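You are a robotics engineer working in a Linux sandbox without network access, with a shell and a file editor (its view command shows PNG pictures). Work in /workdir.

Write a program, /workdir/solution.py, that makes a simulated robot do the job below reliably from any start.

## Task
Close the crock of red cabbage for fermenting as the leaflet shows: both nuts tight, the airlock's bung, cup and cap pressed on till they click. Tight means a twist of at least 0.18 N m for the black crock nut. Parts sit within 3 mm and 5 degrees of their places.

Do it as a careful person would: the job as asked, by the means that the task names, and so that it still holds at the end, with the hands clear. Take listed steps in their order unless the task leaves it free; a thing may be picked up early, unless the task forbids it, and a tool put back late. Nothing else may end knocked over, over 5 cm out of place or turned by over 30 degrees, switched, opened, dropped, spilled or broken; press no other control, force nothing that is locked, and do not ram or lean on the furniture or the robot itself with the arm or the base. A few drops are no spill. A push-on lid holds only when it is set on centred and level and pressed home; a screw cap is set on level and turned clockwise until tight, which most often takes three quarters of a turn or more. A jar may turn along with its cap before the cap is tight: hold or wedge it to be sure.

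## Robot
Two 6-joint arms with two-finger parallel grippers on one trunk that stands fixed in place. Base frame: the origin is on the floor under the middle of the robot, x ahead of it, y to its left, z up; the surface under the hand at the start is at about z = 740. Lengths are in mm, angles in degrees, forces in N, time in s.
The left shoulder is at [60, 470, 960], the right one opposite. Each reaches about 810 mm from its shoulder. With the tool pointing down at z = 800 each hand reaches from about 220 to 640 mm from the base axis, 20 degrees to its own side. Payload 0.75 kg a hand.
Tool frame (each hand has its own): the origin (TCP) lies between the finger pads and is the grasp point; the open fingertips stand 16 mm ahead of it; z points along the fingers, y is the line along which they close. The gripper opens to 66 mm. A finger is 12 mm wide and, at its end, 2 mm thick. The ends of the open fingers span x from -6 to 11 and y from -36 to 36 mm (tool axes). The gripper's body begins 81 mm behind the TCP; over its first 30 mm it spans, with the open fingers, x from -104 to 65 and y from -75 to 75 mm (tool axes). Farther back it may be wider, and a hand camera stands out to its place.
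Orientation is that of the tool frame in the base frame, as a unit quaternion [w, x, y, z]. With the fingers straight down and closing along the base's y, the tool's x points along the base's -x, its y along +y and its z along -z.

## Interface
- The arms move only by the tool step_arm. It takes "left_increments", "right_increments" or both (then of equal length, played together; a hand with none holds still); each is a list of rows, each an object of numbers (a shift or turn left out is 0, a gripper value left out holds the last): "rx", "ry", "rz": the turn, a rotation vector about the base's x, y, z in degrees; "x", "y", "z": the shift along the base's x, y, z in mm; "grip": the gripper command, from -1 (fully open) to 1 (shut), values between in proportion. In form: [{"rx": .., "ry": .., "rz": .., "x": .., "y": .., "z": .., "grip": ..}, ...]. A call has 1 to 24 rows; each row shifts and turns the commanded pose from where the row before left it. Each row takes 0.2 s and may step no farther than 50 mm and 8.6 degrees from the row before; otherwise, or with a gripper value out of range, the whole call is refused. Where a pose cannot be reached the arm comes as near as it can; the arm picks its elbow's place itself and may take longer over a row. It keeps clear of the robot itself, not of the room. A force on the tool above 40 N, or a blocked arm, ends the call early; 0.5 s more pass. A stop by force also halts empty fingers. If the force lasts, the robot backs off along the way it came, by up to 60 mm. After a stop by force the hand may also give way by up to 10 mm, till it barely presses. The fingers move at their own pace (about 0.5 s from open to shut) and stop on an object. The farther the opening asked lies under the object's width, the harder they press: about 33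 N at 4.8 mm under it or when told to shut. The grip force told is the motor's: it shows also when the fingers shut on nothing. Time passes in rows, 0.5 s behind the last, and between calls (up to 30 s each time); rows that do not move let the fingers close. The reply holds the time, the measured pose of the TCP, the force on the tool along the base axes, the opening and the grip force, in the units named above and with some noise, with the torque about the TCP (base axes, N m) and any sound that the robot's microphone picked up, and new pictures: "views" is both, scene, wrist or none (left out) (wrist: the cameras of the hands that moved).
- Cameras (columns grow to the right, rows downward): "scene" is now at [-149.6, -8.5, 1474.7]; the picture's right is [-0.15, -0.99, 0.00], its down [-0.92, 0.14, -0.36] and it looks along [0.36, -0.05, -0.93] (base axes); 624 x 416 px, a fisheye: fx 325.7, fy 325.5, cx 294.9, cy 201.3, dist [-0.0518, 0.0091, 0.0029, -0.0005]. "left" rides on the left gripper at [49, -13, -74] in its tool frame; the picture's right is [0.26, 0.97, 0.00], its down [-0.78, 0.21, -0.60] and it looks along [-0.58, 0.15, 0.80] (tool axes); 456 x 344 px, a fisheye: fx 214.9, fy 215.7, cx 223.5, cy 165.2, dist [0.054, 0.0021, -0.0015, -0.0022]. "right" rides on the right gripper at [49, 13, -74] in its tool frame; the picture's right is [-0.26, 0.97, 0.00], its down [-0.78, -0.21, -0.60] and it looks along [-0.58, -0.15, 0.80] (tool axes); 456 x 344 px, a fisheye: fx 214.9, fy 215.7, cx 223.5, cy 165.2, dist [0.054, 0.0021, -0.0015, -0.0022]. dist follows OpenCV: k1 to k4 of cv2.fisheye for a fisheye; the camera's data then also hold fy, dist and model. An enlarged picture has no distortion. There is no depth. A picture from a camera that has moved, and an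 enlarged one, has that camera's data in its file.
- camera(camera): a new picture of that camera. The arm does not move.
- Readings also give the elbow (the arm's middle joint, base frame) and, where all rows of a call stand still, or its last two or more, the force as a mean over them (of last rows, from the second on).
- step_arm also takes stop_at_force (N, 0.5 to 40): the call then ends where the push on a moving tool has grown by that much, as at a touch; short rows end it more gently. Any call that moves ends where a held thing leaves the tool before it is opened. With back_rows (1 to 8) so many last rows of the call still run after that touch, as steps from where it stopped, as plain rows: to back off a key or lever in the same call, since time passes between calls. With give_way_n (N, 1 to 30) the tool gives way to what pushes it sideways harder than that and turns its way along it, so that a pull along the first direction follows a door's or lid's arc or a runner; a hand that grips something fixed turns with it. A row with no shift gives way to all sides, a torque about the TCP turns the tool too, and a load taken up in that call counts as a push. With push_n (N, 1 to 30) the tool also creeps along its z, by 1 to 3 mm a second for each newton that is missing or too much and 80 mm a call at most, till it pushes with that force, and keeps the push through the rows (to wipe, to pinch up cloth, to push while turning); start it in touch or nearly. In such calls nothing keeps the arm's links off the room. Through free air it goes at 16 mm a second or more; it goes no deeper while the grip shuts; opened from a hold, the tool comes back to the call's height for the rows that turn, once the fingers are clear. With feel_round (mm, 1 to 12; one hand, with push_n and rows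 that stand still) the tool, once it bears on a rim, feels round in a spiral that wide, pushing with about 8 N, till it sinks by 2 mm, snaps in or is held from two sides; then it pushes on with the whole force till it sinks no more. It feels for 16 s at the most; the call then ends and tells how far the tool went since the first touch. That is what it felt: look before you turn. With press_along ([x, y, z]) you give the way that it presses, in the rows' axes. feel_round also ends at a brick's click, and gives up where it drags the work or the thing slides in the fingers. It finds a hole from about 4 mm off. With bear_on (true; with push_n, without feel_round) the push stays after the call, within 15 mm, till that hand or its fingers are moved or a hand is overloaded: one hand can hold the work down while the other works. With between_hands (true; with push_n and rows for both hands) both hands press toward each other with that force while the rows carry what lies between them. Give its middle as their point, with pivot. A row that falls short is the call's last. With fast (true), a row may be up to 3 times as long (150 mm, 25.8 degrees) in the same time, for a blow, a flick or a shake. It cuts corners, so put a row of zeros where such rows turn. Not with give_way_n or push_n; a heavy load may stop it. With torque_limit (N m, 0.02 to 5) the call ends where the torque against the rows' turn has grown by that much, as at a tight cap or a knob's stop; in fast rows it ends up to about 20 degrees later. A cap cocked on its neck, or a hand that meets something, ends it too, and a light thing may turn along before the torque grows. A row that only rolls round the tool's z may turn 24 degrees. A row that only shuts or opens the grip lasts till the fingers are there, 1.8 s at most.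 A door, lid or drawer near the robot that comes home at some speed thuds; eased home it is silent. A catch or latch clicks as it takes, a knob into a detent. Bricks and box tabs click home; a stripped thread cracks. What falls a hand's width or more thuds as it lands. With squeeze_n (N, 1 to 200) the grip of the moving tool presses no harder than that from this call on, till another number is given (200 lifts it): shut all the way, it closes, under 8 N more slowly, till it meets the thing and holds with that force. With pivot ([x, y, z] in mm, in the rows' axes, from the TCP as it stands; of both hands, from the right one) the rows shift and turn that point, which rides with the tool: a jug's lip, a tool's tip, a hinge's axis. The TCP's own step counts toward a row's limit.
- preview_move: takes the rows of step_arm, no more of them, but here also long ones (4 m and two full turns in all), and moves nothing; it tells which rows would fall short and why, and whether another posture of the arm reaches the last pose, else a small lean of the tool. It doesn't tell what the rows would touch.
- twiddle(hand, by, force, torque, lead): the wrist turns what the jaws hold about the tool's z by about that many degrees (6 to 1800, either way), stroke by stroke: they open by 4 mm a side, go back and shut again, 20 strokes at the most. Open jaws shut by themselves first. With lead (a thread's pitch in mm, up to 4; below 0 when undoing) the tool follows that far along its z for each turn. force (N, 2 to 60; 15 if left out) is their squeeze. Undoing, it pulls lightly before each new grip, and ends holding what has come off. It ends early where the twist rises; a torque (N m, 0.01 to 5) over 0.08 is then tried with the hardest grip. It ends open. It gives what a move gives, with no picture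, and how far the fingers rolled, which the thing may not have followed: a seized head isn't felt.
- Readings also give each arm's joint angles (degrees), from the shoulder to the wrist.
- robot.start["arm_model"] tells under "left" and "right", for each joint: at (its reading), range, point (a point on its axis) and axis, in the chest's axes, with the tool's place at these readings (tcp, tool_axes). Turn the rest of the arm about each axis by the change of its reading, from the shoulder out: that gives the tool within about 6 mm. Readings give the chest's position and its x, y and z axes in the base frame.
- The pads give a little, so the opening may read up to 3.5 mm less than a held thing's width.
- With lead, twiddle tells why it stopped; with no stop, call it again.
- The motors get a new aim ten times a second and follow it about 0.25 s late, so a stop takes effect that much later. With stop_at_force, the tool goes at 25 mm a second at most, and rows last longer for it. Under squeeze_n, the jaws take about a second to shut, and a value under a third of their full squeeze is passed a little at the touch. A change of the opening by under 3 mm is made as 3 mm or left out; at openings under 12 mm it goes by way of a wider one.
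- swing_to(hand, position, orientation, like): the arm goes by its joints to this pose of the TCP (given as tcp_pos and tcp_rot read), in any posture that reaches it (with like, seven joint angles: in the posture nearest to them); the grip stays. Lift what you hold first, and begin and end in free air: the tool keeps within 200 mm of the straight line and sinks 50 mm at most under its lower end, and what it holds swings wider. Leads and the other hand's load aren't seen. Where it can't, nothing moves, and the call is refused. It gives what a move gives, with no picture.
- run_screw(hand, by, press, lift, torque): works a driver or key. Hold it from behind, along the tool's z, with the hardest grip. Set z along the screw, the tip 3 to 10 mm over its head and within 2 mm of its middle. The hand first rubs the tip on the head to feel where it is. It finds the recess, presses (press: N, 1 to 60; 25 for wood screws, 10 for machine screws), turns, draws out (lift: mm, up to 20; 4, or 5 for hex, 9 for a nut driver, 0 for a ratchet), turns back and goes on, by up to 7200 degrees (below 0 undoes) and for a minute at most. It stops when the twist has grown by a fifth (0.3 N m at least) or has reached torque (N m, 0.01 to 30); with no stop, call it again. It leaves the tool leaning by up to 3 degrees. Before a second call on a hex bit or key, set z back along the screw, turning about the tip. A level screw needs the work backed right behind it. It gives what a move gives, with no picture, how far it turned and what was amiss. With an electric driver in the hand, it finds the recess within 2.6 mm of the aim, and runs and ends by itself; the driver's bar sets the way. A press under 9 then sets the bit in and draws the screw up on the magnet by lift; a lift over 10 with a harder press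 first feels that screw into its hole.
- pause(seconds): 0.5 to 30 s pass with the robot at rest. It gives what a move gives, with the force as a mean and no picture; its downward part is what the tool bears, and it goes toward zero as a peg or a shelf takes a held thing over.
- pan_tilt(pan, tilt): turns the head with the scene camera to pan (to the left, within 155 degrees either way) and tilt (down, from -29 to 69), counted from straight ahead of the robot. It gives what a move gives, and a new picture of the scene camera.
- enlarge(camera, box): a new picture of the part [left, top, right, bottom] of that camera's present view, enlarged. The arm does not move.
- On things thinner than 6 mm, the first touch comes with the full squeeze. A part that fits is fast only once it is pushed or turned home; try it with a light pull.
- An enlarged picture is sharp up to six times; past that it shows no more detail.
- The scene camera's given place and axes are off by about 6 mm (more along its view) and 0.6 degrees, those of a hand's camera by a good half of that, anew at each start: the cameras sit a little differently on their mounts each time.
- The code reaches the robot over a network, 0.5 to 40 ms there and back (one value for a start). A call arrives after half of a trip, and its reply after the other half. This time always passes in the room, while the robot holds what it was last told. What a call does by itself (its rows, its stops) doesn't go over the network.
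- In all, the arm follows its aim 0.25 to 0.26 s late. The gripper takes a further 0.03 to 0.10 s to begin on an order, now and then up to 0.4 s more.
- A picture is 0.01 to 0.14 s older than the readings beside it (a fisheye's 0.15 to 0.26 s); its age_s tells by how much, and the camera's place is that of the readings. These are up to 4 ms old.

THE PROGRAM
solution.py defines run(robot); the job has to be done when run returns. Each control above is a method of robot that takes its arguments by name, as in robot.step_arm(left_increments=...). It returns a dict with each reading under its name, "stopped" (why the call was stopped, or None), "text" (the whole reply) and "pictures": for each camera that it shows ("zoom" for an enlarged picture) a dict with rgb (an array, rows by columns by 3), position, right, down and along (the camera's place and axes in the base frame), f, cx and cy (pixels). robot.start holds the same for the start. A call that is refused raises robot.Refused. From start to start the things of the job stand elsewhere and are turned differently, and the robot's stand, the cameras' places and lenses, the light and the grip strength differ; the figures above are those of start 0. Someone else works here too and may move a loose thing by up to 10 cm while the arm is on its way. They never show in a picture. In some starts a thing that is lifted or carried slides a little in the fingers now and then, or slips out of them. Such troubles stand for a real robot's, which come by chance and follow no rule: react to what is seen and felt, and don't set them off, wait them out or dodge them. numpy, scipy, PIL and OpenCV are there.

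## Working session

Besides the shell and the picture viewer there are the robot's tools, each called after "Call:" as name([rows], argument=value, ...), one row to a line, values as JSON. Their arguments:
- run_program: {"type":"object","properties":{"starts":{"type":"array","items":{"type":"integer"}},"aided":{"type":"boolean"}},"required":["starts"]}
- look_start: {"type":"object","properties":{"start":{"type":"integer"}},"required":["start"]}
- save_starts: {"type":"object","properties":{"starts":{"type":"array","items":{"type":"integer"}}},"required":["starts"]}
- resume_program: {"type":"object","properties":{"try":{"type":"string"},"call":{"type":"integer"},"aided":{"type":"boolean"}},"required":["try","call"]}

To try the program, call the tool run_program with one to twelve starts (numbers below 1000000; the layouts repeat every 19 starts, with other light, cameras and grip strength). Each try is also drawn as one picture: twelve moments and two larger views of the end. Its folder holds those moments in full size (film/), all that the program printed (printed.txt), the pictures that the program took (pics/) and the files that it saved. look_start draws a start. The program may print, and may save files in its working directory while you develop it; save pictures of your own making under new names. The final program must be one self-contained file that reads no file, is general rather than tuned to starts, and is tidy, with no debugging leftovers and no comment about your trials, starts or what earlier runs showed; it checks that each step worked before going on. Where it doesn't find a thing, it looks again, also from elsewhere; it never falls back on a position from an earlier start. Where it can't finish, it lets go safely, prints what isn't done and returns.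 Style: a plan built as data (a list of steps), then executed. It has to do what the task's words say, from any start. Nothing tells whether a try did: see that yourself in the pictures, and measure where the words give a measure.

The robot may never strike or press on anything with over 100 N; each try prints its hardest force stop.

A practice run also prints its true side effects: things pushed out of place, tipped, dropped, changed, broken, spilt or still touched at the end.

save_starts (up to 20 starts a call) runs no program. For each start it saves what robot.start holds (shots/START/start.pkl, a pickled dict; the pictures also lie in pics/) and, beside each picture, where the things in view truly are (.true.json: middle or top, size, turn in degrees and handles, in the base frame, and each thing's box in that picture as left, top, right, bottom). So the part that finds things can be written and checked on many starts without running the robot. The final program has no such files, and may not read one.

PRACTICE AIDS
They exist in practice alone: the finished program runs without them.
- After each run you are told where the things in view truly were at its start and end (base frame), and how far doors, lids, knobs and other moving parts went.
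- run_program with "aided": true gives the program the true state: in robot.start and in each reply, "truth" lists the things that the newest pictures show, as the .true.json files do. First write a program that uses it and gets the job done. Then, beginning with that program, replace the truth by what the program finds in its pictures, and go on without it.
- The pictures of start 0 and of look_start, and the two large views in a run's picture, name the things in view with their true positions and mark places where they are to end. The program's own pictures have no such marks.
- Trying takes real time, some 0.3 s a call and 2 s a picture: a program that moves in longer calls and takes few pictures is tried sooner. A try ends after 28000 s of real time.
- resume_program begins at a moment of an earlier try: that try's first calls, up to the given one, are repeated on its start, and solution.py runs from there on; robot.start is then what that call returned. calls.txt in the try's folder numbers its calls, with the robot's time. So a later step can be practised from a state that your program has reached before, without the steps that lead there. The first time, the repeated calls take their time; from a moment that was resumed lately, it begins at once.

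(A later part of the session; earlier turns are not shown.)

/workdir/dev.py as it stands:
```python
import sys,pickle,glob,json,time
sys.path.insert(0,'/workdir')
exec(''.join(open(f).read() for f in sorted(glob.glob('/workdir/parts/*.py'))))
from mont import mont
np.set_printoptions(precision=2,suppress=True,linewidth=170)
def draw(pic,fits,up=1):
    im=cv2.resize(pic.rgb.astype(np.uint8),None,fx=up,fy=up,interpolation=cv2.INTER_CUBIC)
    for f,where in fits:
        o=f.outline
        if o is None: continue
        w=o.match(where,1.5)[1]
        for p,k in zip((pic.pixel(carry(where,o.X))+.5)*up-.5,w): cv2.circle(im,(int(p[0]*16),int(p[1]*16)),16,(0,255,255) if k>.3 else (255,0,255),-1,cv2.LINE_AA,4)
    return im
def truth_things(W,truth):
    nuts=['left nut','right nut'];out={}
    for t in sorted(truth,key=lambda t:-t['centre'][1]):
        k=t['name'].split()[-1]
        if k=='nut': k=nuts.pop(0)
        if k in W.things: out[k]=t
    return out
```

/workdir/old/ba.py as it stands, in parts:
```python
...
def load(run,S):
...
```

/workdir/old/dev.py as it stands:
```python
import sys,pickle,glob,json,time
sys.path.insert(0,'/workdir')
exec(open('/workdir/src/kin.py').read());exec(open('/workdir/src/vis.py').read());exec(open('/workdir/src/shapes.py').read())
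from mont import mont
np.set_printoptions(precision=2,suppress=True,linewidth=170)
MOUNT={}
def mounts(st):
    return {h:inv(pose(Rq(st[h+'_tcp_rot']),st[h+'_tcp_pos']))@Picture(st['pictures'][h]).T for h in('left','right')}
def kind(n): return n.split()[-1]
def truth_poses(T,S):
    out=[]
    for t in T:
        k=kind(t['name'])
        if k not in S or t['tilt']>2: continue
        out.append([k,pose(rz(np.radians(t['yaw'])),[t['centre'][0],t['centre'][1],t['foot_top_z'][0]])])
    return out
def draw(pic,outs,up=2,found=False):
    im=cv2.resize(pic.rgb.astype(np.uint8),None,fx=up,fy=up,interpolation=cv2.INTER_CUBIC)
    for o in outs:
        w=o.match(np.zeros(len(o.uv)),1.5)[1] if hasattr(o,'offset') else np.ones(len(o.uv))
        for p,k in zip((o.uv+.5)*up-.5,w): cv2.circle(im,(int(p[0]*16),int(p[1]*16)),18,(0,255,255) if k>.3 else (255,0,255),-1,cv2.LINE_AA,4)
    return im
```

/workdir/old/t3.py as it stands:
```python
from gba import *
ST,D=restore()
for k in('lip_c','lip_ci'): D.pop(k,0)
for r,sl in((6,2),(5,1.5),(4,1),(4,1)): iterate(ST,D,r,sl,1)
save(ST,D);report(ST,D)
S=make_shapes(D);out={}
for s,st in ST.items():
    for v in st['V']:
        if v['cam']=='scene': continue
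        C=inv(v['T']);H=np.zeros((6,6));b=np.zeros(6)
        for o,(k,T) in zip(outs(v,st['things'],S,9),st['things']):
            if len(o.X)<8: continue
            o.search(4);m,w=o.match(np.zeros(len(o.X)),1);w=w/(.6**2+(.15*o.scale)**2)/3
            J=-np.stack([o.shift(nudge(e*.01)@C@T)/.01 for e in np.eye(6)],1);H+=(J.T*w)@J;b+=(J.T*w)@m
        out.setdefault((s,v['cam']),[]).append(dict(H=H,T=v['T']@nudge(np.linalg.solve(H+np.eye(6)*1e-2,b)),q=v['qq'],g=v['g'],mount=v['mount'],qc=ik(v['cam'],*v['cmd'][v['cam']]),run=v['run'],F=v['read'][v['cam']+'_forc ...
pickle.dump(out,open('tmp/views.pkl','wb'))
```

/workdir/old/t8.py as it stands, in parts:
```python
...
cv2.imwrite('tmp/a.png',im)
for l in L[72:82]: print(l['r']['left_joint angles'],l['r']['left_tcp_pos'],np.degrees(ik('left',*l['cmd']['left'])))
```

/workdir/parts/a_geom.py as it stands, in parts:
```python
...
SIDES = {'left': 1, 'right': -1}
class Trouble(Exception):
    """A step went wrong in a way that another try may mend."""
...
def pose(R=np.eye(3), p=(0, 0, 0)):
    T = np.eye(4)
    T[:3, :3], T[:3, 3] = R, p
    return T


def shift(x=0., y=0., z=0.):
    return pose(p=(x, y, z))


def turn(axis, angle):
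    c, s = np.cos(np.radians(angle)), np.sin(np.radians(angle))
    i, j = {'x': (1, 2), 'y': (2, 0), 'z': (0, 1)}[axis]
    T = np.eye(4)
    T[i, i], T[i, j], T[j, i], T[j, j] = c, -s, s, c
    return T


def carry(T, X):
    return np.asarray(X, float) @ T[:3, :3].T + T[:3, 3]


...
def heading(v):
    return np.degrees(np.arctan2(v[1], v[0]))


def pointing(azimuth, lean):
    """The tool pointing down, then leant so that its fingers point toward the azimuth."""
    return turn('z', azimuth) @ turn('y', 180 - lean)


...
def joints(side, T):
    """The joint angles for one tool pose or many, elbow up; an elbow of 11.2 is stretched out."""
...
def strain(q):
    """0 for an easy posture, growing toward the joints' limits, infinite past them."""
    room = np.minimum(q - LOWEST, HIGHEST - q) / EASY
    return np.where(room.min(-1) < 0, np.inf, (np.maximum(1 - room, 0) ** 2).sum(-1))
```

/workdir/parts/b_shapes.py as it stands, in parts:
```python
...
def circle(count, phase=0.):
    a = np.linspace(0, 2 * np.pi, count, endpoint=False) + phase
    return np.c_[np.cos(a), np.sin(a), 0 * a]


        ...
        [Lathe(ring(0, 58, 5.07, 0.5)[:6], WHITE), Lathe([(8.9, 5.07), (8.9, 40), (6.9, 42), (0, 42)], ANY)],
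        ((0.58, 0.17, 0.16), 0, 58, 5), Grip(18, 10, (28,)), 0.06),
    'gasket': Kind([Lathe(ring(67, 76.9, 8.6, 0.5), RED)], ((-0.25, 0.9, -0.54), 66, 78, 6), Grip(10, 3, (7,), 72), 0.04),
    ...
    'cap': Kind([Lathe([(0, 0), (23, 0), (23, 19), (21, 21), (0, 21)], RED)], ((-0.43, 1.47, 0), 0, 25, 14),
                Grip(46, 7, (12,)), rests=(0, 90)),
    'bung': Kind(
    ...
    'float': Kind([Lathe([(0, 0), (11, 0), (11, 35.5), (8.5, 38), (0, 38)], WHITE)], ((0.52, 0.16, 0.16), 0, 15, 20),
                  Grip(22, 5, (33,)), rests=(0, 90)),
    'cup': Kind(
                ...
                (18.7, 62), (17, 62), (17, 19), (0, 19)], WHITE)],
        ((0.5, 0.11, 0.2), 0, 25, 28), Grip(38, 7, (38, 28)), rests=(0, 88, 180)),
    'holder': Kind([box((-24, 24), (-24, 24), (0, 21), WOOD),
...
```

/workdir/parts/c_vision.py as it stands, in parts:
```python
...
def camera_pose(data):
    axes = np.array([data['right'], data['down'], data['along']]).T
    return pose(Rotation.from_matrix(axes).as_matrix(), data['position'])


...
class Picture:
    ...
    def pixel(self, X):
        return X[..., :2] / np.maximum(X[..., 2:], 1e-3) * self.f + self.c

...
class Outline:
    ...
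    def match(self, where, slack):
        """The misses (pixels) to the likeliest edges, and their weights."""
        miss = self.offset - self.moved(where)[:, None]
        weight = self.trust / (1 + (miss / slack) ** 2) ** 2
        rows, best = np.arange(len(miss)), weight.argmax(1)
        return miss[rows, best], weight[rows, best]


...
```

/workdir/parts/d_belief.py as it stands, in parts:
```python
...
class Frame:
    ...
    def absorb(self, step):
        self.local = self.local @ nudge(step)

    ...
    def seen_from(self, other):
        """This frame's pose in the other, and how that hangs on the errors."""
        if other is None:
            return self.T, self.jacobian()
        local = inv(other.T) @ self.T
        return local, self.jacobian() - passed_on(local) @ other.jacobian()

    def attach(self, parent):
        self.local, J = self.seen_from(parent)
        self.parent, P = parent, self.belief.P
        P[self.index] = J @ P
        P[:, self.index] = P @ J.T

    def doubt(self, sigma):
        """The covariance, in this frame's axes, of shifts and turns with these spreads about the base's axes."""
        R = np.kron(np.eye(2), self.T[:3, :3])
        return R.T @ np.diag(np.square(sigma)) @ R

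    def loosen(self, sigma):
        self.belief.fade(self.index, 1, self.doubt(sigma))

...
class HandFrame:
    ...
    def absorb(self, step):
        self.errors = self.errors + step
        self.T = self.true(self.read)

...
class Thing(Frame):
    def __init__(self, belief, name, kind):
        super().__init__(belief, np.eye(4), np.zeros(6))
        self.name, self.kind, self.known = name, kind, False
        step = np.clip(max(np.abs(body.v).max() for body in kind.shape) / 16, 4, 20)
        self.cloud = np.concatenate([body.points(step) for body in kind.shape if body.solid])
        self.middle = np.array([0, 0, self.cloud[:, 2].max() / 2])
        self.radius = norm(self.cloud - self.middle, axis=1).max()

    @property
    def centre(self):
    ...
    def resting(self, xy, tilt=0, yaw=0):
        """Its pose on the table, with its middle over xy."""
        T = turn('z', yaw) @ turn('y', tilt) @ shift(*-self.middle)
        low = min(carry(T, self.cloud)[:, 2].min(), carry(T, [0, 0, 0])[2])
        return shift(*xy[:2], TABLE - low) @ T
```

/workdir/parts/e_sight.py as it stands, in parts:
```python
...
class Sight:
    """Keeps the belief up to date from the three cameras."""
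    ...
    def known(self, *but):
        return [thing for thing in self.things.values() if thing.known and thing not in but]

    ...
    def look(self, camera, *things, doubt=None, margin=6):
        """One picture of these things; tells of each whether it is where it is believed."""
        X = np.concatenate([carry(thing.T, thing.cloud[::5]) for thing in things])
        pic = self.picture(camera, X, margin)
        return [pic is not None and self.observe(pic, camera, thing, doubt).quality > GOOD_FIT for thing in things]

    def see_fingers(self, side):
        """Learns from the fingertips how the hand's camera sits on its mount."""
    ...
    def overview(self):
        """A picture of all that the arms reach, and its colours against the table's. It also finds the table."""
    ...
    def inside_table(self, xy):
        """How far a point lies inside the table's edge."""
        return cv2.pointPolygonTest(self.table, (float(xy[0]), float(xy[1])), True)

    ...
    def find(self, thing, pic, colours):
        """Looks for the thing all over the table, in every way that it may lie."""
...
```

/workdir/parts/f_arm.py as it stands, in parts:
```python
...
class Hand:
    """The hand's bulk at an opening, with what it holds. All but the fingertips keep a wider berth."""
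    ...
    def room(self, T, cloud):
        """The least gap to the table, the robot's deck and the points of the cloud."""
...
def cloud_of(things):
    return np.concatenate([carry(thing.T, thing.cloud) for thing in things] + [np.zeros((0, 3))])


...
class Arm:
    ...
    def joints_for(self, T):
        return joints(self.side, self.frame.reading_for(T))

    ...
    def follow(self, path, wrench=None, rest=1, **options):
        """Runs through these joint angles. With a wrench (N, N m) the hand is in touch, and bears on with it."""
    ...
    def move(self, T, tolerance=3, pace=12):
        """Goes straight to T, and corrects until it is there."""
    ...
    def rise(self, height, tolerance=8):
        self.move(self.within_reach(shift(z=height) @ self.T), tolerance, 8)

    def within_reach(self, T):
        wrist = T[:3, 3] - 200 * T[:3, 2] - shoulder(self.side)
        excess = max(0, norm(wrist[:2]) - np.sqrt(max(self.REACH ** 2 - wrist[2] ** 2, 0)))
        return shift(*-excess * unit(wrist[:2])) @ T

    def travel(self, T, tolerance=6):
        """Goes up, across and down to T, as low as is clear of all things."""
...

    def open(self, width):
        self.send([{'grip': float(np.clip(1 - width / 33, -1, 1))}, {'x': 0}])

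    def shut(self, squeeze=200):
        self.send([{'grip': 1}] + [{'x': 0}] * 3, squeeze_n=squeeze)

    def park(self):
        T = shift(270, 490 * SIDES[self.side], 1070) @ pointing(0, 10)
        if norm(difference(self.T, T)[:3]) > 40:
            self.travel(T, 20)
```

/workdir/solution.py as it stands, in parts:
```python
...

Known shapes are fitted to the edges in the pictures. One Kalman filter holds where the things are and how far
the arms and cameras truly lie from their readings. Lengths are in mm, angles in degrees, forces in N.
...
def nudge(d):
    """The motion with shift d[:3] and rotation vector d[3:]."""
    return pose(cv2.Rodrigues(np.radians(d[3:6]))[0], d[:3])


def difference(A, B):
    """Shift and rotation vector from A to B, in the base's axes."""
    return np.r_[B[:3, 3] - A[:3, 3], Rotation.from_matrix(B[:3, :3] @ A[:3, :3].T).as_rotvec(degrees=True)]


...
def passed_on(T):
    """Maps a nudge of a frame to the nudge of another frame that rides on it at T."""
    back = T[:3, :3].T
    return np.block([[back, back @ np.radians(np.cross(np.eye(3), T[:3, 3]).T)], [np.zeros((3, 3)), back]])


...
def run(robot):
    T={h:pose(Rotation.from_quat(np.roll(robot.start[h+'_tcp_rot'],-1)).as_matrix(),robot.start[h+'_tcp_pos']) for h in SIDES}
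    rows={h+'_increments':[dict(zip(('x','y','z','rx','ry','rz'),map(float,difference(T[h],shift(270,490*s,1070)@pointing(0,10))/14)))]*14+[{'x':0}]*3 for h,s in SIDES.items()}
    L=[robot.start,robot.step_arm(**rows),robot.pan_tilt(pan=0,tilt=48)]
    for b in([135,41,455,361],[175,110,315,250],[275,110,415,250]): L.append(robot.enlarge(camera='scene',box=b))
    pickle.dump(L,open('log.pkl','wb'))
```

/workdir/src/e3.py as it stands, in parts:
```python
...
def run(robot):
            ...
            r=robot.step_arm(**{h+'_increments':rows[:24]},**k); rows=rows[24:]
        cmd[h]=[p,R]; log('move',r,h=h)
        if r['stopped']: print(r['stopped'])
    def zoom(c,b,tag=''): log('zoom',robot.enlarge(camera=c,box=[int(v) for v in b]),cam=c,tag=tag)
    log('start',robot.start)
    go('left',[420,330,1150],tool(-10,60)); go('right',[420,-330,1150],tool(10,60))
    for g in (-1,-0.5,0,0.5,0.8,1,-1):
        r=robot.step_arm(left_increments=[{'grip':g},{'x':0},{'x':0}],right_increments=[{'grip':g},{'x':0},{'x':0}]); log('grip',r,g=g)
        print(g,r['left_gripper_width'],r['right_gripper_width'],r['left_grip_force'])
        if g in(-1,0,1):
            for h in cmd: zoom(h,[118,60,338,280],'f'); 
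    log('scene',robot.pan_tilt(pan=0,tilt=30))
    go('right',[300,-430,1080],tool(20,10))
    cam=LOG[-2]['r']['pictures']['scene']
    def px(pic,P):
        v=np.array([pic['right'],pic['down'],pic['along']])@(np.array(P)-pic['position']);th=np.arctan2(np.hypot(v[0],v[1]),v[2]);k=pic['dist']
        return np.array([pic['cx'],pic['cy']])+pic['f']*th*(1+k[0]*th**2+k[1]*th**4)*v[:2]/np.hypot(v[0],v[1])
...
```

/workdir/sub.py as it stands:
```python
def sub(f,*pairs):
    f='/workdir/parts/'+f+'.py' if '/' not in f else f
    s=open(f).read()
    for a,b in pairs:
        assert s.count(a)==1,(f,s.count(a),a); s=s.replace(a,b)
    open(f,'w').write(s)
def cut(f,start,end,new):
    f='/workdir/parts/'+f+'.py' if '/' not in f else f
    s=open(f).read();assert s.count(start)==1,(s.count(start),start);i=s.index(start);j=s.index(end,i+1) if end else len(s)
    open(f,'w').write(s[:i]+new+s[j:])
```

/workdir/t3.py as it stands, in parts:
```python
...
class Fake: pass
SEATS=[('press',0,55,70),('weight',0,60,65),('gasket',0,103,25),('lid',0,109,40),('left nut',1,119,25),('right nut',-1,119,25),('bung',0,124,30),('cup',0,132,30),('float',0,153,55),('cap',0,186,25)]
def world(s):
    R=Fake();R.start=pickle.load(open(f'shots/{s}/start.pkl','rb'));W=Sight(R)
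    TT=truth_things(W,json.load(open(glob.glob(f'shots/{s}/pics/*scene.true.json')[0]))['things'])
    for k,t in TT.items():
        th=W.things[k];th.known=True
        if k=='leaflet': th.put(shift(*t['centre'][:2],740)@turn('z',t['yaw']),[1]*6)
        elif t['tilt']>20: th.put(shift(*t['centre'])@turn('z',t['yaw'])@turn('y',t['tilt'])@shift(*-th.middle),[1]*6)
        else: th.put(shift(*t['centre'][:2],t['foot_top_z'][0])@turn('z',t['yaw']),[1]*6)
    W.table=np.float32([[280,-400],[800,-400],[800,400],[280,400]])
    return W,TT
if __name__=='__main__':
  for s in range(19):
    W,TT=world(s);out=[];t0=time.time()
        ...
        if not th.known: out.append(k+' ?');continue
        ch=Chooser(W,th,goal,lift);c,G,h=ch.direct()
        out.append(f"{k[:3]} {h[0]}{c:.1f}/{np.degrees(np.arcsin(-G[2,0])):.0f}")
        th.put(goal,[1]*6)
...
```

```bash
cd /workdir && cat > parts/g_choose.py <<'EOF'
# ---------------------------------------------------------------- Choosing arm and grasp

LEANS = np.arange(-75, 76, 7.5)
YAWS = np.arange(0, 360, 15)
OPEN = 66
Way = namedtuple('Way', 'cost side grasp goal')


def grasps(grip):
    """The hand's poses on a thing, by hold, lean and yaw."""
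    pad = shift(-2.8, 0, grip.depth - 16)
    holds = [[shift(0, side * grip.offset, height) @ pointing(0, lean) @ pad for lean in LEANS]
             for height in grip.heights for side in ((1, -1) if grip.offset else (0,))]
    return np.array([turn('z', yaw) for yaw in YAWS]) @ np.array(holds)[:, :, None]


def posture_costs(side, poses, lift):
    """How awkward it is to come down on each of these poses from `lift` above."""
    flat = poses.reshape(-1, 4, 4)
    low, high = joints(side, flat), joints(side, shift(z=lift) @ flat)
    costs = strain(low) + 0.5 * strain(high) + (low[:, 3] / 120) ** 2 + (low[:, 5] / 200) ** 2
    return costs.reshape(poses.shape[:-2])


def room_costs(poses, costs, hand, cloud):
    """Adds how tight it is for the hand at each pose."""
    costs = costs.copy()
    for k in map(tuple, np.argwhere(np.isfinite(costs))):
        gap = hand.room(poses[k], cloud)
        if gap > 0.3:
            gap = min(gap, hand.room(shift(z=35) @ poses[k], cloud))
        costs[k] += 4 / (gap + 0.5) if gap > 0.3 else np.inf
    return costs


def opening(grip):
    return min(OPEN, grip.width + 14)


class Chooser:
    """Finds the hand and grasp that take a thing to its goal, if need be by way of a stop on the table."""

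    def __init__(self, sight, thing, goal, lift):
        self.sight, self.thing, self.goal, self.grip = sight, thing, goal, thing.kind.grip
        self.grasps, self.cloud = grasps(self.grip), cloud_of(sight.known(thing))
        self.level = np.eye(4) if thing.kind.period else turn('z', heading(thing.T[2, :2]))
        self.picks = self.costs(thing.T @ self.level, 50, opening(self.grip))
        self.puts = self.costs(goal, lift, self.grip.width + 5)
        for costs in self.puts.values():
            costs += (LEANS[:, None] / 40) ** 2

    def costs(self, T, lift, width=None):
        """For each hand, what each grasp costs on the thing at T. Without a width, room is not minded."""
        poses, found = T @ self.grasps, {}
        for side in SIDES:
            costs = posture_costs(side, poses, lift) + 6 * poses[..., 2, 1] ** 2
            if width:
                cloud = np.r_[self.cloud, carry(T, self.thing.cloud)]
                costs = room_costs(poses, costs, Hand(width), cloud)
            found[side] = costs
        return found

    def hop(self, picks, puts, goal):
        """The best way from a pick to a put with one hold."""
        ways = []
        for side in SIDES:
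            put = puts[side]
            if self.thing.kind.period:
                total = picks[side] + np.minimum(put, np.roll(put, len(YAWS) // 2, -1))
            else:
                total = picks[side] + put.min(-1, keepdims=True)
            best = np.unravel_index(total.argmin(), total.shape)
            ways.append(Way(total[best], side, self.level @ self.grasps[best], goal))
        return min(ways, key=lambda way: way.cost)

    def stops(self):
        """Free places on the table, with each way that the thing may be turned there."""
        thing, lying = self.thing, self.thing.tilt > 45
        yaws = range(0, 360, 45) if lying else range(0, thing.kind.period or 1, 30)
        reach = norm((thing.cloud - thing.middle)[:, :3 if lying else 2], axis=1).max()
        for xy in product(range(320, 680, 50), range(-325, 326, 50)):
            if self.sight.inside_table(xy) > 0.7 * reach + 20 and norm(self.cloud[:, :2] - xy, axis=1).min() > reach + 18:
                yield from (thing.resting(xy, thing.lying if lying else 0, yaw) for yaw in yaws)

    def by_stop(self, T, width=None):
        there = self.costs(T, 50, width)
        first = self.hop(self.picks, there, T)
        return first._replace(cost=first.cost + self.hop(there, self.puts, self.goal).cost)

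    def best(self):
        way = self.hop(self.picks, self.puts, self.goal)
        if way.cost > 6.5:
            likely = sorted(map(self.by_stop, self.stops()), key=lambda stop: stop.cost)[:24:3]
            way = min([way] + [self.by_stop(stop.goal, opening(self.grip)) for stop in likely], key=lambda w: w.cost)
        if not np.isfinite(way.cost):
            raise Trouble('no grasp reaches the ' + self.thing.name)
        return way


EOF
python3 - <<'EOF'
from sub import *
sub('d_belief',("        self.radius = norm(self.cloud - self.middle, axis=1).max()\n","        self.radius = norm(self.cloud - self.middle, axis=1).max()\n        self.lying = next((tilt for tilt in kind.rests if tilt % 180), 0)\n"))
sub('b_shapes',("rests=(0, 88, 180)","rests=(0, 85, 180)"),("Grip(46, 7, (12,))","Grip(46, 7, (13,))"))
sub('/workdir/t3.py',("('weight',0,60,65)","('weight',0,72,55)"),("('float',0,153,55)","('float',0,163,45)"),
("ch=Chooser(W,th,goal,lift);c,G,h=ch.direct()\n        out.append(f\"{k[:3]} {h[0]}{c:.1f}/{np.degrees(np.arcsin(-G[2,0])):.0f}\")",
"""o=k[:3]+' '
        for _ in range(3):
            try: w=Chooser(W,th,goal,lift).best()
            except Trouble: o+='NONE';break
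            o+=f"{w.side[0]}{w.cost:.1f}/{np.degrees(np.arcsin(-w.grasp[2,0])):.0f}"
            if w.goal is goal: break
            th.put(w.goal,[1]*6);o+='>'
        out.append(o)"""),("for s in range(19):","for s in map(int,sys.argv[1:]):"))
EOF
(python3 t3.py 0 1 2 3 4 5 6 7 8 > tmp/o1 2>&1 &  python3 t3.py 9 10 11 12 13 14 15 16 17 18 > tmp/o2 2>&1; wait; cat tmp/o1 tmp/o2); python3 -c "
import pickle;s=pickle.load(open('shots/0/start.pkl','rb'));print([j['range'] for j in s['arm_model']['left']['joints']] if 'joints' in s['arm_model']['left'] else s['arm_model']['left'])"
```

```text
0 39 pre l2.8/23 wei l2.9/23 gas l4.1/-15 lid r4.0/30 lef l2.2/15 rig r2.2/15 bun l3.3/23 cup r5.4/45 flo NONE cap r4.0/-38 85 -44.0 [317.0, -104.0, 760.0]
1 39 pre l2.6/23 wei l2.7/23 gas l4.0/-7 lid r4.9/38 lef l2.0/7 rig r2.4/23 bun l2.8/23 cup r6.2/-68 flo NONE cap r4.9/38 85 -102.0 [336.0, -210.0, 760.0]
2 36 pre l2.1/7 wei l2.2/7 gas l3.8/7 lid NONE lef l1.9/0 rig l2.6/23 bun l6.2/45 cup r8.2/75>l5.6/-30 flo NONE cap l3.7/38 85 4.0 [431.0, -35.0, 760.0]
3 48 pre l2.2/7 wei l2.2/7 gas l3.8/-7 lid r4.7/38 lef l1.9/0 rig r2.4/23 bun l2.7/15 cup r6.3/-68 flo NONE cap r4.3/38 85 141.0 [282.0, -151.0, 760.0]
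4 62 pre l2.6/23 wei l2.8/23 gas l3.9/-7 lid r9.8/23>r6.5/53 lef l2.6/23 rig r3.1/30 bun r3.8/0>l2.8/23 cup l3.5/30 flo NONE cap r4.2/0>l2.9/30 0 -80.0 [415.0, -88.0, 776.0]
5 51 pre NONE wei r3.2/23 gas l5.7/30 lid r3.4/23 lef l2.6/23 rig r2.2/15 bun r2.9/23 cup NONE flo NONE cap r3.5/23 96 -120.0 [329.0, -192.0, 764.0]
6 50 pre l2.1/0 wei l2.2/7 gas l3.9/15 lid r4.7/38 lef l2.5/-15 rig r2.4/15 bun l2.8/15 cup l3.6/30 flo NONE cap r4.7/38 0 -67.0 [315.0, -145.0, 776.0]
7 42 pre l2.8/23 wei l2.8/23 gas l4.0/-15 lid r4.4/30 lef l2.1/7 rig l4.3/45 bun l3.1/23 cup l4.1/38 flo NONE cap r4.3/38 0 -90.0 [383.0, -134.0, 776.0]
8 52 pre l2.1/7 wei l2.2/7 gas l3.9/15 lid r9.1/23>r6.1/53 lef l2.1/-7 rig l2.7/23 bun l3.7/30 cup l5.6/-60 flo NONE cap r4.2/15>l2.4/15 96 -175.0 [315.0, -18.0, 764.0]
9 53 pre l1.9/-7 wei l2.1/-7 gas l3.7/-7 lid l5.2/38 lef l1.9/0 rig l2.0/7 bun l2.7/-15 cup l6.1/-68 flo NONE cap l3.3/30 85 120.0 [298.0, 217.0, 760.0]
10 45 pre l2.3/15 wei l2.3/15 gas l3.8/-7 lid r5.0/45 lef l1.9/0 rig l3.6/30 bun l2.8/15 cup NONE flo NONE cap r5.0/45 102 -138.0 [301.0, -119.0, 761.0]
11 35 pre l6.6/30 wei r2.7/23 gas l5.1/-22 lid r3.8/23 lef l2.4/15 rig r2.0/7 bun r3.3/23 cup r3.8/30 flo NONE cap r3.6/-38 0 -76.0 [373.0, -147.0, 776.0]
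12 36 pre NONE wei r4.0/30 gas l6.8/38 lid r5.1/38 lef l2.9/30 rig r2.4/23 bun r4.0/30 cup r4.4/38 flo NONE cap r4.1/38 0 -85.0 [404.0, -162.0, 776.0]
13 54 pre l1.9/0 wei l2.1/0 gas l3.9/-15 lid r6.0/53 lef l2.0/0 rig l2.6/15 bun l2.9/15 cup l2.5/0 flo NONE cap l3.5/30 0 -91.0 [324.0, 11.0, 776.0]
14 56 pre l2.0/-7 wei l2.1/0 gas l3.8/7 lid l5.7/-45 lef l2.4/-15 rig l2.3/7 bun l2.6/-15 cup l2.5/0 flo NONE cap l2.8/23 4 -152.0 [284.0, -6.0, 775.0]
15 41 pre l2.5/15 wei l2.5/15 gas l4.0/7 lid r4.3/30 lef l2.5/15 rig r2.4/23 bun l2.8/23 cup r5.5/53 flo NONE cap r4.5/-38 85 45.0 [343.0, -166.0, 760.0]
16 50 pre l2.3/7 wei l2.3/7 gas l3.8/-7 lid r4.4/30 lef l2.0/0 rig r2.2/15 bun l3.5/30 cup r5.2/-52 flo NONE cap r4.3/38 85 -84.0 [311.0, 98.0, 760.0]
17 49 pre l1.9/0 wei l2.1/0 gas l3.9/-7 lid r5.0/45 lef l1.9/0 rig r2.4/23 bun l2.7/15 cup l2.9/15 flo NONE cap r4.7/45 0 -70.0 [308.0, -94.0, 776.0]
18 11 pre l3.1/23 wei l3.2/23 gas l4.1/-15 lid r3.9/30 lef l2.1/7 rig r2.2/15 bun l3.4/30 cup r5.6/-68 flo NONE cap r4.0/-38 85 -143.0 [318.0, -56.0, 760.0]
{'at': [53.69, 25.47, 0.0, 68.82, 0.11, 86.53, 53.51], 'range': [[-175.0, 175.0], [-104.0, 70.0], [0.0, 0.0], [2.0, 178.0], [-175.0, 175.0], [-105.0, 126.0], [-175.0, 175.0]], 'point': [[60.0, 470.0, -48.1], [60.0, 470.0, 0.0], [60.0, 470.0, 0.0], [168.2, 322.7, 245.3], [286.3, 162.0, 230.3], [345.4, 81.7, 222.9], [344.4, 82.8, 118.1]], 'axis': [[0.0, 0.0, -1.0], [0.8058, 0.5922, 0.0], [0.0, 0.0, 0.0], [0.8058, 0.5922, 0.0], [-0.5906, 0.8035, 0.0746], [0.8057, 0.5923, -0.0019], [0.0099, -0.0102, 0.9999]], 'slides': [False, False, False, False, False, False, False], 'tcp': [343.5, 83.7, 23.1], 'tool_axes': [[-1.0, 0.0021, 0.0091], [0.0021, 0.9999, 0.0102], [-0.0091, 0.0102, -0.9999]]}
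```

```bash
cd /workdir && cat > parts/h_work.py <<'EOF'
# ---------------------------------------------------------------- The job

# The thing goes onto another, to a seat in that one's frame. It begins to enter at `entry` above its seat,
# and the fingers take it down to `last` above it.
Step = namedtuple('Step', 'thing onto seat entry last finish')
PLAN = [
    Step('press', 'crock', shift(z=55), 52, 0, 'lay'),
    Step('weight', 'press', shift(z=5.07), 37, 6, 'lay'),
    Step('gasket', 'crock', shift(z=100.7), 6, 3, 'lay'),
    Step('lid', 'crock', shift(z=109.3), 23.4, 0, 'lay'),
    Step('left nut', 'crock', shift(STUD, 0, 119.3), 13.4, 0, 'screw'),
    Step('right nut', 'crock', shift(-STUD, 0, 119.3), 13.4, 0, 'screw'),
    Step('bung', 'lid', shift(z=14.9), 13.1, 0, 'click'),
    Step('cup', 'bung', shift(z=8), 16, 0, 'click'),
    Step('float', 'cup', shift(z=19), 43, 15, 'lay'),
    Step('cap', 'cup', shift(z=54.4), 7.6, 0, 'click'),
]
ON_TABLE = (4, 4, 0.2, 0.1, 0.1, 3)
IN_HAND = (1.5, 1.5, 1.5, 3, 3, 3)


class Job:
    def __init__(self, robot):
        self.robot, self.sight = robot, Sight(robot)
        self.things = self.sight.things
        self.arms = {side: Arm(robot, self.sight, side) for side in SIDES}

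    def begin(self):
        """Finds everything, and learns how the arms and cameras lie from their readings."""
        for arm in self.arms.values():
            arm.park()
        self.sight.cameras['scene'].local = camera_pose(self.robot.pan_tilt(pan=0, tilt=48)['pictures']['scene'])
        self.survey()
        for arm in self.arms.values():
            for width in (24, OPEN):
                arm.open(width)
                self.sight.see_fingers(arm.side)
            self.calibrate(arm)

    def calibrate(self, arm):
        crock, sign = self.things['crock'], SIDES[arm.side]
        for back, aside, height, azimuth, lean in ((150, 150, 1010, -40, 15), (130, 60, 960, -75, 25),
                                                   (170, 40, 930, -10, 10), (60, 130, 940, -40, -10)):
            T = shift(crock.T[0, 3] - back, crock.T[1, 3] + sign * aside, height) @ pointing(sign * azimuth, lean)
            arm.travel(arm.within_reach(T), 20)
            pic = self.sight.picture(arm.side, carry(self.sight.cameras[arm.side].T, circle(8) + [0, 0, 0.9]), 0)
            for thing in sorted(self.sight.known(self.things['leaflet']), key=lambda thing: -thing.radius):
                self.sight.observe(pic, arm.side, thing)
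        arm.park()

    def survey(self):
        """With the arms out of the way, checks where everything is, and looks for what isn't there."""
        for arm in self.arms.values():
            arm.park()
        pic, colours = self.sight.overview()
        for thing in self.things.values():
            if thing.parent is None and not (thing.known and self.sight.observe(pic, 'scene', thing).quality > GOOD_FIT):
                if not (thing.known and self.sight.look('scene', thing, doubt=ON_TABLE)[0]):
                    self.sight.find(thing, pic, colours)
        crock = self.things['crock']
        if crock.known and crock.T[1, 0] < 0:
            crock.spin(180)

    def carry_out(self, step):
        thing, onto = self.things[step.thing], self.things[step.onto]
        for _ in range(3):
            self.survey()
            if not (thing.known and onto.known):
                raise Trouble('the %s is not found' % (onto if thing.known else thing).name)
            goal = shift(z=step.last) @ onto.T @ step.seat
            way = Chooser(self.sight, thing, goal, step.entry - step.last + 12).best()
            arm = self.arms[way.side]
            self.pick(arm, thing, way.grasp)
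            if way.goal is goal:
                self.bring(arm, thing, onto, step)
                return getattr(self, step.finish)(arm, thing, onto, step)
            self.set_down(arm, thing, way.goal)

    def pick(self, arm, thing, grasp):
        grip, sight = thing.kind.grip, self.sight
        arm.open(opening(grip))
        arm.travel(arm.within_reach(shift(z=55) @ thing.T @ grasp))
        for height, tolerance in ((22, 2), (0, 1.2), (0, 1)):
            if not sight.look(arm.side, thing, doubt=ON_TABLE)[0] and height:
                raise Trouble('the %s is not where it was' % thing.name)
            arm.move(shift(z=height) @ thing.T @ grasp, tolerance, 6)
        arm.shut(grip.squeeze)
        print('gripped', thing.name, arm.width, arm.reply[arm.side + '_grip_force'])
        if not grip.width - 6 < arm.width < grip.width + 2:
            raise Trouble('the %s is not between the fingers' % thing.name)
        arm.hold(thing)
        thing.loosen(IN_HAND)
        arm.rise(45)
        if not sight.look(arm.side, thing, doubt=np.multiply(IN_HAND, 3))[0]:
            raise Trouble('the %s is not seen in the hand' % thing.name)

    def best_turn(self, arm, thing, goal, lift):
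        """Of the turns about its axis that leave the thing the same at its goal, the handiest."""
        turns = np.array([turn('z', yaw) for yaw in range(0, 360, thing.kind.period or 10)])
        poses = goal @ turns @ inv(thing.local)
        costs = room_costs(poses, posture_costs(arm.side, poses, lift), Hand(arm.width + 4),
                           cloud_of(self.sight.known(thing)))
        if not np.isfinite(costs.min()):
            costs = posture_costs(arm.side, poses, lift)
        return turns[costs.argmin()]

    def stack(self):
        return [thing for thing in self.sight.known() if thing.name == 'crock' or isinstance(thing.parent, Thing)]

    def bring(self, arm, thing, onto, step):
        """Takes the thing to just over where it enters, and lines it up there."""
        goal = shift(z=step.last) @ onto.T @ step.seat
        self.seat = step.seat @ self.best_turn(arm, thing, goal, step.entry - step.last + 12)
        arm.travel(arm.within_reach(self.over(thing, onto, step.entry + 25)))
        for height, tolerance in ((10, 1.5), (4, 0.6), (3, 0.4)):
            self.check(arm, thing, onto)
            arm.move(self.over(thing, onto, step.entry + height), tolerance, 4)

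    def over(self, thing, onto, height):
        """The hand's pose that holds the thing so high over its seat."""
        return onto.T @ shift(z=height) @ self.seat @ inv(thing.local)

    def offset(self, thing, onto):
        """Where the thing is from its seat."""
        return difference(onto.T @ self.seat, thing.T)

    def check(self, arm, thing, onto):
        for camera in (arm.side, 'scene'):
            self.sight.look(camera, thing, doubt=IN_HAND)
            self.sight.look(camera, onto)
        print('offset', self.offset(thing, onto))

    def lower(self, arm, aim, start, end, pace=2.5):
        """Lowers the hand along aim(height) until it is at the end or bears on something; tells if it does."""
        height, short = start, 0
        while height > end + 0.3 and short < 3.5:
            before, step = arm.T[2, 3], min(pace, height - end + 0.5)
            arm.follow([arm.joints_for(aim(height - step))], rest=0)
            short = max(0, 0.7 * short + step - (before - arm.T[2, 3]))
            height = arm.T[2, 3] - aim(0)[2, 3]
            print('  lower %.1f short %.1f' % (height, short), difference(aim(height), arm.T), arm.reply[arm.side + '_force'])
        return short >= 3.5

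    def lay(self, arm, thing, onto, step):
        self.lower(arm, lambda height: self.over(thing, onto, height), step.entry + 3, step.last or -15)
        self.check(arm, thing, onto)
        self.let_go(arm, thing, onto)

    def let_go(self, arm, thing, onto):
        arm.open(min(OPEN, thing.kind.grip.width + 6))
        arm.hold(None)
        thing.attach(onto)
        thing.loosen((1, 1, 5, 1, 1, 1))
        arm.rise(25, 2)
        self.sight.look(arm.side, thing, doubt=IN_HAND)
        arm.rise(40)
        self.sight.look(arm.side, thing, doubt=IN_HAND)
        print('laid', thing.name, difference(np.eye(4), thing.local))

    def set_down(self, arm, thing, goal):
        arm.travel(shift(z=20) @ goal @ inv(thing.local))
        self.lower(arm, lambda height: shift(z=height) @ goal @ inv(thing.local), 20, -8)
        self.let_go(arm, thing, None)


EOF
cat > parts/z_run.py <<'EOF'
def run(robot):
    job = Job(robot)
    job.begin()
    for step in PLAN:
        job.carry_out(step)
EOF
python3 - <<'EOF'
from sub import *
sub('d_belief',("    def doubt(self, sigma):","""    def spin(self, yaw):
        \"\"\"Turns the frame about its own z axis, along with its errors.\"\"\"
        self.local, P = self.local @ turn('z', yaw), self.belief.P
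        P[self.index] = passed_on(turn('z', yaw)) @ P[self.index]
        P[:, self.index] = P[:, self.index] @ passed_on(turn('z', yaw)).T

    def doubt(self, sigma):"""))
sub('f_arm',("    def open(self, width):","""    def hold(self, thing):
        self.held, self.frame.load = thing, thing.kind.mass if thing else 0
        self.frame.absorb(0)
        if thing:
            thing.attach(self.frame)

    def open(self, width):"""))
sub('b_shapes',("Grip(22, 5, (33,))","Grip(22, 4, (33,))"),("Grip(18, 10, (28,))","Grip(18, 8, (28, 34))"))
EOF
cat > src/wrap.py <<'EOF'


# ======================= development only
import pickle, base64, zlib, time, traceback
np.set_printoptions(precision=2, suppress=True, linewidth=200)
class Spy:
    def __init__(s, robot):
        s.r, s.start, s.Refused, s.n, s.truth, s.log = robot, robot.start, robot.Refused, CALL0, {}, []
    def __getattr__(s, name):
        if name.startswith('__'): raise AttributeError(name)
        def call(**k):
            r = getattr(s.r, name)(**k); s.n += 1
            for t in r.get('truth') or []: s.truth[(t['name'], t['centre'][1] > 1e9)] = (s.n, t)
            if r.get('truth'): s.last_truth = r['truth']
            s.log.append((s.n, name, k, {a: b for a, b in r.items() if a != 'pictures'}))
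            if name not in ('enlarge', 'camera', 'pan_tilt'):
                extra = [l for l in r['text'].split('\n') if not any(l.startswith(p) for p in ('t:', 'left_', 'right_', 'chest', 'head pan', 'truth'))]
                if any(e.strip() for e in extra): print('   [%d %s] %s' % (s.n, name, ' | '.join(extra)[:400]))
            return r
        return call
_observe, _picture = Sight.observe, Sight.picture
SHOWN = {'pic': None}
def flush():
    if SHOWN['pic'] is not None and SHOWN['tag']:
        cv2.imwrite('v%04d_%s.jpg' % (SHOWN['n'], SHOWN['cam']), SHOWN['im'][..., ::-1], [1, 88])
        if VERBOSE: print('   v%04d %s %s' % (SHOWN['n'], SHOWN['cam'], ' '.join(SHOWN['tag'])))
    SHOWN['pic'] = None
def picture(self, camera, X, margin=6):
    flush(); pic = _picture(self, camera, X, margin)
    if pic is not None: SHOWN.update(pic=pic, n=self.robot.n, cam=camera, tag=[], im=pic.rgb.astype(np.uint8))
    return pic
def observe(self, pic, camera, thing, doubt=None):
    where = thing.seen_from(self.cameras[camera])[0]
    fit = _observe(self, pic, camera, thing, doubt)
    if SHOWN['pic'] is pic:
        SHOWN['tag'].append('%s:%.2f' % (thing.name[:3], fit.quality) + ('(%.1f,%.1f)' % (norm(fit.nudge[:3]), norm(fit.nudge[3:])) if fit.quality > GOOD_FIT else ''))
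        if fit.outline is not None:
            at = where @ nudge(fit.nudge); w = fit.outline.match(at, 1.5)[1]
            for p, k in zip(pic.pixel(carry(at, fit.outline.X)), w):
                cv2.circle(SHOWN['im'], (int(p[0] * 16), int(p[1] * 16)), 14, (0, 255, 255) if k > .3 else (255, 0, 255), -1, cv2.LINE_AA, 4)
    return fit
Sight.observe, Sight.picture = observe, picture
def versus(job, *names):
    out = []
    for t in getattr(job.robot, 'last_truth', []):
        k = t['name'].split()[-1]
        ths = [th for th in job.sight.known() if th.name.split()[-1] == k and (not names or th.name in names)]
        if k == 'leaflet': continue
        if not ths:
            if not names: out.append(k + ' UNKNOWN')
            continue
        th = min(ths, key=lambda th: norm(th.centre - t['centre']))
        out.append('%s %s t%.0f/%.0f' % (k, (th.centre - t['centre']).round(0).astype(int).tolist(), th.tilt, t['tilt']) + (' @%s %s' % (t['centre'], t['foot_top_z']) if names else ''))
    if out: print('   vs truth:', '; '.join(out))
def traced(cls, name, after=None):
    old = getattr(cls, name)
    def new(self, *a, **k):
        print('>> %d %s %s' % (self.robot.n, name, ' '.join(getattr(x, 'name', None) or getattr(x, 'side', None) or getattr(x, 'thing', '') for x in a if isinstance(x, (Thing, Arm, Step)))))
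        if name in SAVE_AT: save(self, a, name)
        try: return old(self, *a, **k)
        finally:
            flush()
            if after: after(self, *a)
    setattr(cls, name, new)
def state(job):
    fr = [{k: v for k, v in f.__dict__.items() if k in ('local', 'errors', 'read', 'load', 'known', 'index')} for f in job.sight.belief.frames]
    F = job.sight.belief.frames
    return dict(n=job.robot.n, P=job.sight.belief.P, fr=fr, par=[F.index(f.parent) if getattr(f, 'parent', None) is not None else None for f in F],
                table=job.sight.table, mounts=job.sight.mounts, widths=job.sight.widths,
                lenses={c: {**{k: v for k, v in l.items() if k != 'rgb'}, 'shape': np.shape(l['rgb'])} for c, l in job.sight.lenses.items()},
                arms={s: dict(aim=a.aim, lead=a.lead, held=a.held and a.held.name) for s, a in job.arms.items()},
                job={k: v for k, v in job.__dict__.items() if k not in ('robot', 'sight', 'things', 'arms')})
def save(job, a, name):
    pickle.dump(state(job), open('state_%04d_%s.pkl' % (job.robot.n, name), 'wb'))
def restore(robot):
    S = pickle.loads(zlib.decompress(base64.b64decode(STATE)))
    robot.start = {**robot.start, 'pictures': {c: {**l, 'rgb': np.zeros(l['shape'], np.uint8)} for c, l in S['lenses'].items()}}
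    if 'left_tcp_pos' not in robot.start: robot.start.update({k: v for k, v in robot.pause(seconds=.5).items() if k != 'pictures'})
    job = Job(robot); W = job.sight; F = W.belief.frames
    W.belief.P, W.table, W.mounts, W.widths = S['P'], S['table'], S['mounts'], S['widths']
    for f, d, p in zip(F, S['fr'], S['par']):
        f.__dict__.update(d)
        if isinstance(f, HandFrame): f.absorb(0)
        else: f.parent = None if p is None else F[p]
    for s, a in job.arms.items():
        d = S['arms'][s]; a.aim, a.lead, a.held = d['aim'], d['lead'], d['held'] and job.things[d['held']]
    job.__dict__.update(S['job'])
    return job
SAVE_AT = ('carry_out', 'lay', 'screw', 'click')
for name in ('survey', 'calibrate'): traced(Job, name, lambda job, *a: versus(job))
for name in ('pick', 'bring', 'let_go', 'check'): traced(Job, name, lambda job, arm, thing, *a: versus(job, thing.name, *[x.name for x in a if isinstance(x, Thing)]))
for name in ('carry_out', 'lay', 'screw', 'click', 'set_down'):
    if hasattr(Job, name): traced(Job, name)
_run = run
def run(robot):
    spy = Spy(robot)
    try: (experiment if 'experiment' in globals() else _run)(spy)
    except Exception: print(traceback.format_exc()[-1200:])
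    flush(); pickle.dump(spy.log, open('log.pkl', 'wb'))
EOF
cat > build.py <<'EOF'
#!/usr/bin/env python3
"""build.py [final] [exp=src/x.py] [state=runs/../state.pkl] [quiet]"""
import sys,glob,zlib,base64,pickle
A=dict((a.split('=')+[1])[:2] for a in sys.argv[1:])
s=''.join(open(f).read() for f in sorted(glob.glob('/workdir/parts/*.py')))
if 'final' not in A:
    raw=open(A['state'],'rb').read() if 'state' in A else None
    s+='\n\nVERBOSE=%r\nCALL0=%d\nSTATE=%r\n'%('quiet' not in A,pickle.loads(raw)['n'] if raw else 0,base64.b64encode(zlib.compress(raw)) if raw else None)
    s+=open('/workdir/src/wrap.py').read()
    if 'exp' in A: s+='\n'+open(A['exp']).read()
compile(s,'solution.py','exec');open('/workdir/solution.py','w').write(s);print(len(s.splitlines()),'lines')
EOF
cat > src/x1.py <<'EOF'
def experiment(robot):
    job=Job(robot);job.begin()
    for step in PLAN[:4]: job.carry_out(step)
    job.survey();save(job,0,'end')
EOF
python3 build.py exp=src/x1.py
```

```text
1366 lines
```

Call:
run_program(starts=[3], aided=true)

```text
start 3: the program ran to its end; ended at 277 s after 235 calls; force stops 0; side effects: none; picture: runs/011_start3/film.png
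truly, at the start (base frame, mm): red cabbage crock middle [475.0, 70.0, 806.0], turned -90.0 degrees; cabbage press middle [298.0, 314.0, 761.0], turned -91.0 degrees; crock weight middle [321.0, 197.0, 752.0], turned -70.0 degrees; crock gasket middle [502.0, 302.0, 744.0], turned 51.0 degrees; crock lid middle [513.0, -156.0, 754.0], turned 2.0 degrees; airlock float middle [362.0, -68.0, 759.0], turned 119.0 degrees; black crock nut middle [286.0, 86.0, 749.0], turned -68.0 degrees; black crock nut middle [357.0, 27.0, 749.0], turned -15.0 degrees; airlock bung middle [345.0, 99.0, 752.0], turned -121.0 degrees; airlock cup middle [282.0, -151.0, 760.0], turned 141.0 degrees; airlock cap middle [316.0, -211.0, 750.0], turned -20.0 degrees; airlock holder middle [297.0, -58.0, 750.0], turned -82.0 degrees; fermenting crock leaflet middle [677.0, 80.0, 943.0], turned -90.0 degrees
truly, at the end (base frame, mm): red cabbage crock middle [475.0, 70.0, 806.0], turned -90.0 degrees; cabbage press middle [478.0, 69.0, 816.0], turned 179.0 degrees; crock weight middle [478.0, 69.0, 812.0], turned -97.0 degrees; crock gasket middle [474.0, 71.0, 844.0], turned 51.0 degrees; crock lid middle [513.0, -156.0, 754.0], turned 2.0 degrees; airlock float middle [362.0, -68.0, 759.0], turned 119.0 degrees; black crock nut middle [286.0, 86.0, 749.0], turned -68.0 degrees; black crock nut middle [357.0, 27.0, 749.0], turned -15.0 degrees; airlock bung middle [345.0, 99.0, 752.0], turned -121.0 degrees; airlock cup middle [282.0, -151.0, 760.0], turned 141.0 degrees; airlock cap middle [316.0, -211.0, 750.0], turned -20.0 degrees
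truly, parts that move: light switch rocker turns from -7 (shut) to 7 (open) degrees: 7 at the start, 7 to 7 on the way, 7 at the end
out the tool's z of: [190.0, -160.0]
  lower 3.0 short 0.0 [-1.76  1.36  0.    0.19  0.22  0.16] [6.4, -5.2, 1.7]
>> 221 check left gasket crock
   v0222 left gas:0.48(0.3,0.4)
   v0223 left cro:0.62(0.4,0.1)
   v0224 scene gas:0.72(3.4,0.8)
offset [-1.79  1.24  3.18 -0.12 -0.03  0.16]
   v0225 scene cro:0.78(0.9,0.1)
   vs truth: crock [6, 1, 0] t0/0 @[475.0, 70.0, 806.0] [740.0, 873.0]; gasket [6, 2, 0] t0/1 @[473.0, 71.0, 848.0] [842.0, 854.0]
>> 225 let_go left gasket crock
   [226 step_arm] left joints allow a turn about the tool's z of: [190.0, -160.0]
   [227 step_arm] left joints allow a turn about the tool's z of: [190.0, -160.0]
   [228 step_arm] left joints allow a turn about the tool's z of: [190.0, -160.0]
   [229 step_arm] left joints allow a turn about the tool's z of: [190.0, -160.0]
   [231 step_arm] left joints allow a turn about the tool's z of: [190.0, -160.0]
   v0230 left gas:0.67(3.1,0.9)
laid gasket [  0.57   1.88 101.07  -0.03  -0.46 -89.8 ]
   v0232 left gas:0.70(0.7,0.2)
   vs truth: crock [6, 1, 0] t0/0 @[475.0, 70.0, 806.0] [740.0, 873.0]; gasket [5, 1, 2] t0/0 @[474.0, 71.0, 844.0] [840.0, 849.0]
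>> 232 carry_out lid
>> 232 survey 
   [233 step_arm] left joints allow a turn about the tool's z of: [170.0, -180.0]
   [234 step_arm] left joints allow a turn about the tool's z of: [170.0, -180.0]
   v0235 scene cro:0.79(1.8,0.1) lid:0.75(1.0,0.0) cap:0.82(1.7,0.0) bun:0.57(2.9,0.1) lef:0.89(0.7,0.1) rig:0.88(0.5,0.1) flo:0.70(1.3,0.1) cup:0.69(4.1,0.2) hol:0.77(0.8,0.0)
   vs truth: crock [6, 1, 0] t0/0; press [3, 1, 54] t1/0; weight [0, 3, 54] t1/0; gasket [5, 1, 2] t0/0; lid [6, 0, 0] t0/0; float [6, 0, 0] t0/0; nut [5, 1, 0] t0/0; nut [6, 1, 0] t0/0; bung [5, 2, 0] t0/0; cup [5, 0, 0] t81/85; cap [5, -1, 1] t0/0
Traceback (most recent call last):
  File "solution.py", line 1359, in run
    try: (experiment if 'experiment' in globals() else _run)(spy)
         ~~~~~~~~~~~~~~~~~~~~~~~~~~~~~~~~~~~~~~~~~~~~~~~~~~~^^^^^
  File "solution.py", line 1365, in experiment
    for step in PLAN[:4]: job.carry_out(step)
                          ~~~~~~~~~~~~~^^^^^^
  File "solution.py", line 1322, in new
    try: return old(self, *a, **k)
                ~~~^^^^^^^^^^^^^^^
  File "solution.py", line 1158, in carry_out
    way = Chooser(self.sight, thing, goal, step.entry - step.last + 12).best()
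  File "solution.py", line 1084, in best
    raise Trouble('no grasp reaches the ' + self.thing.name)
<run_path>.Trouble: no grasp reaches the lid
```

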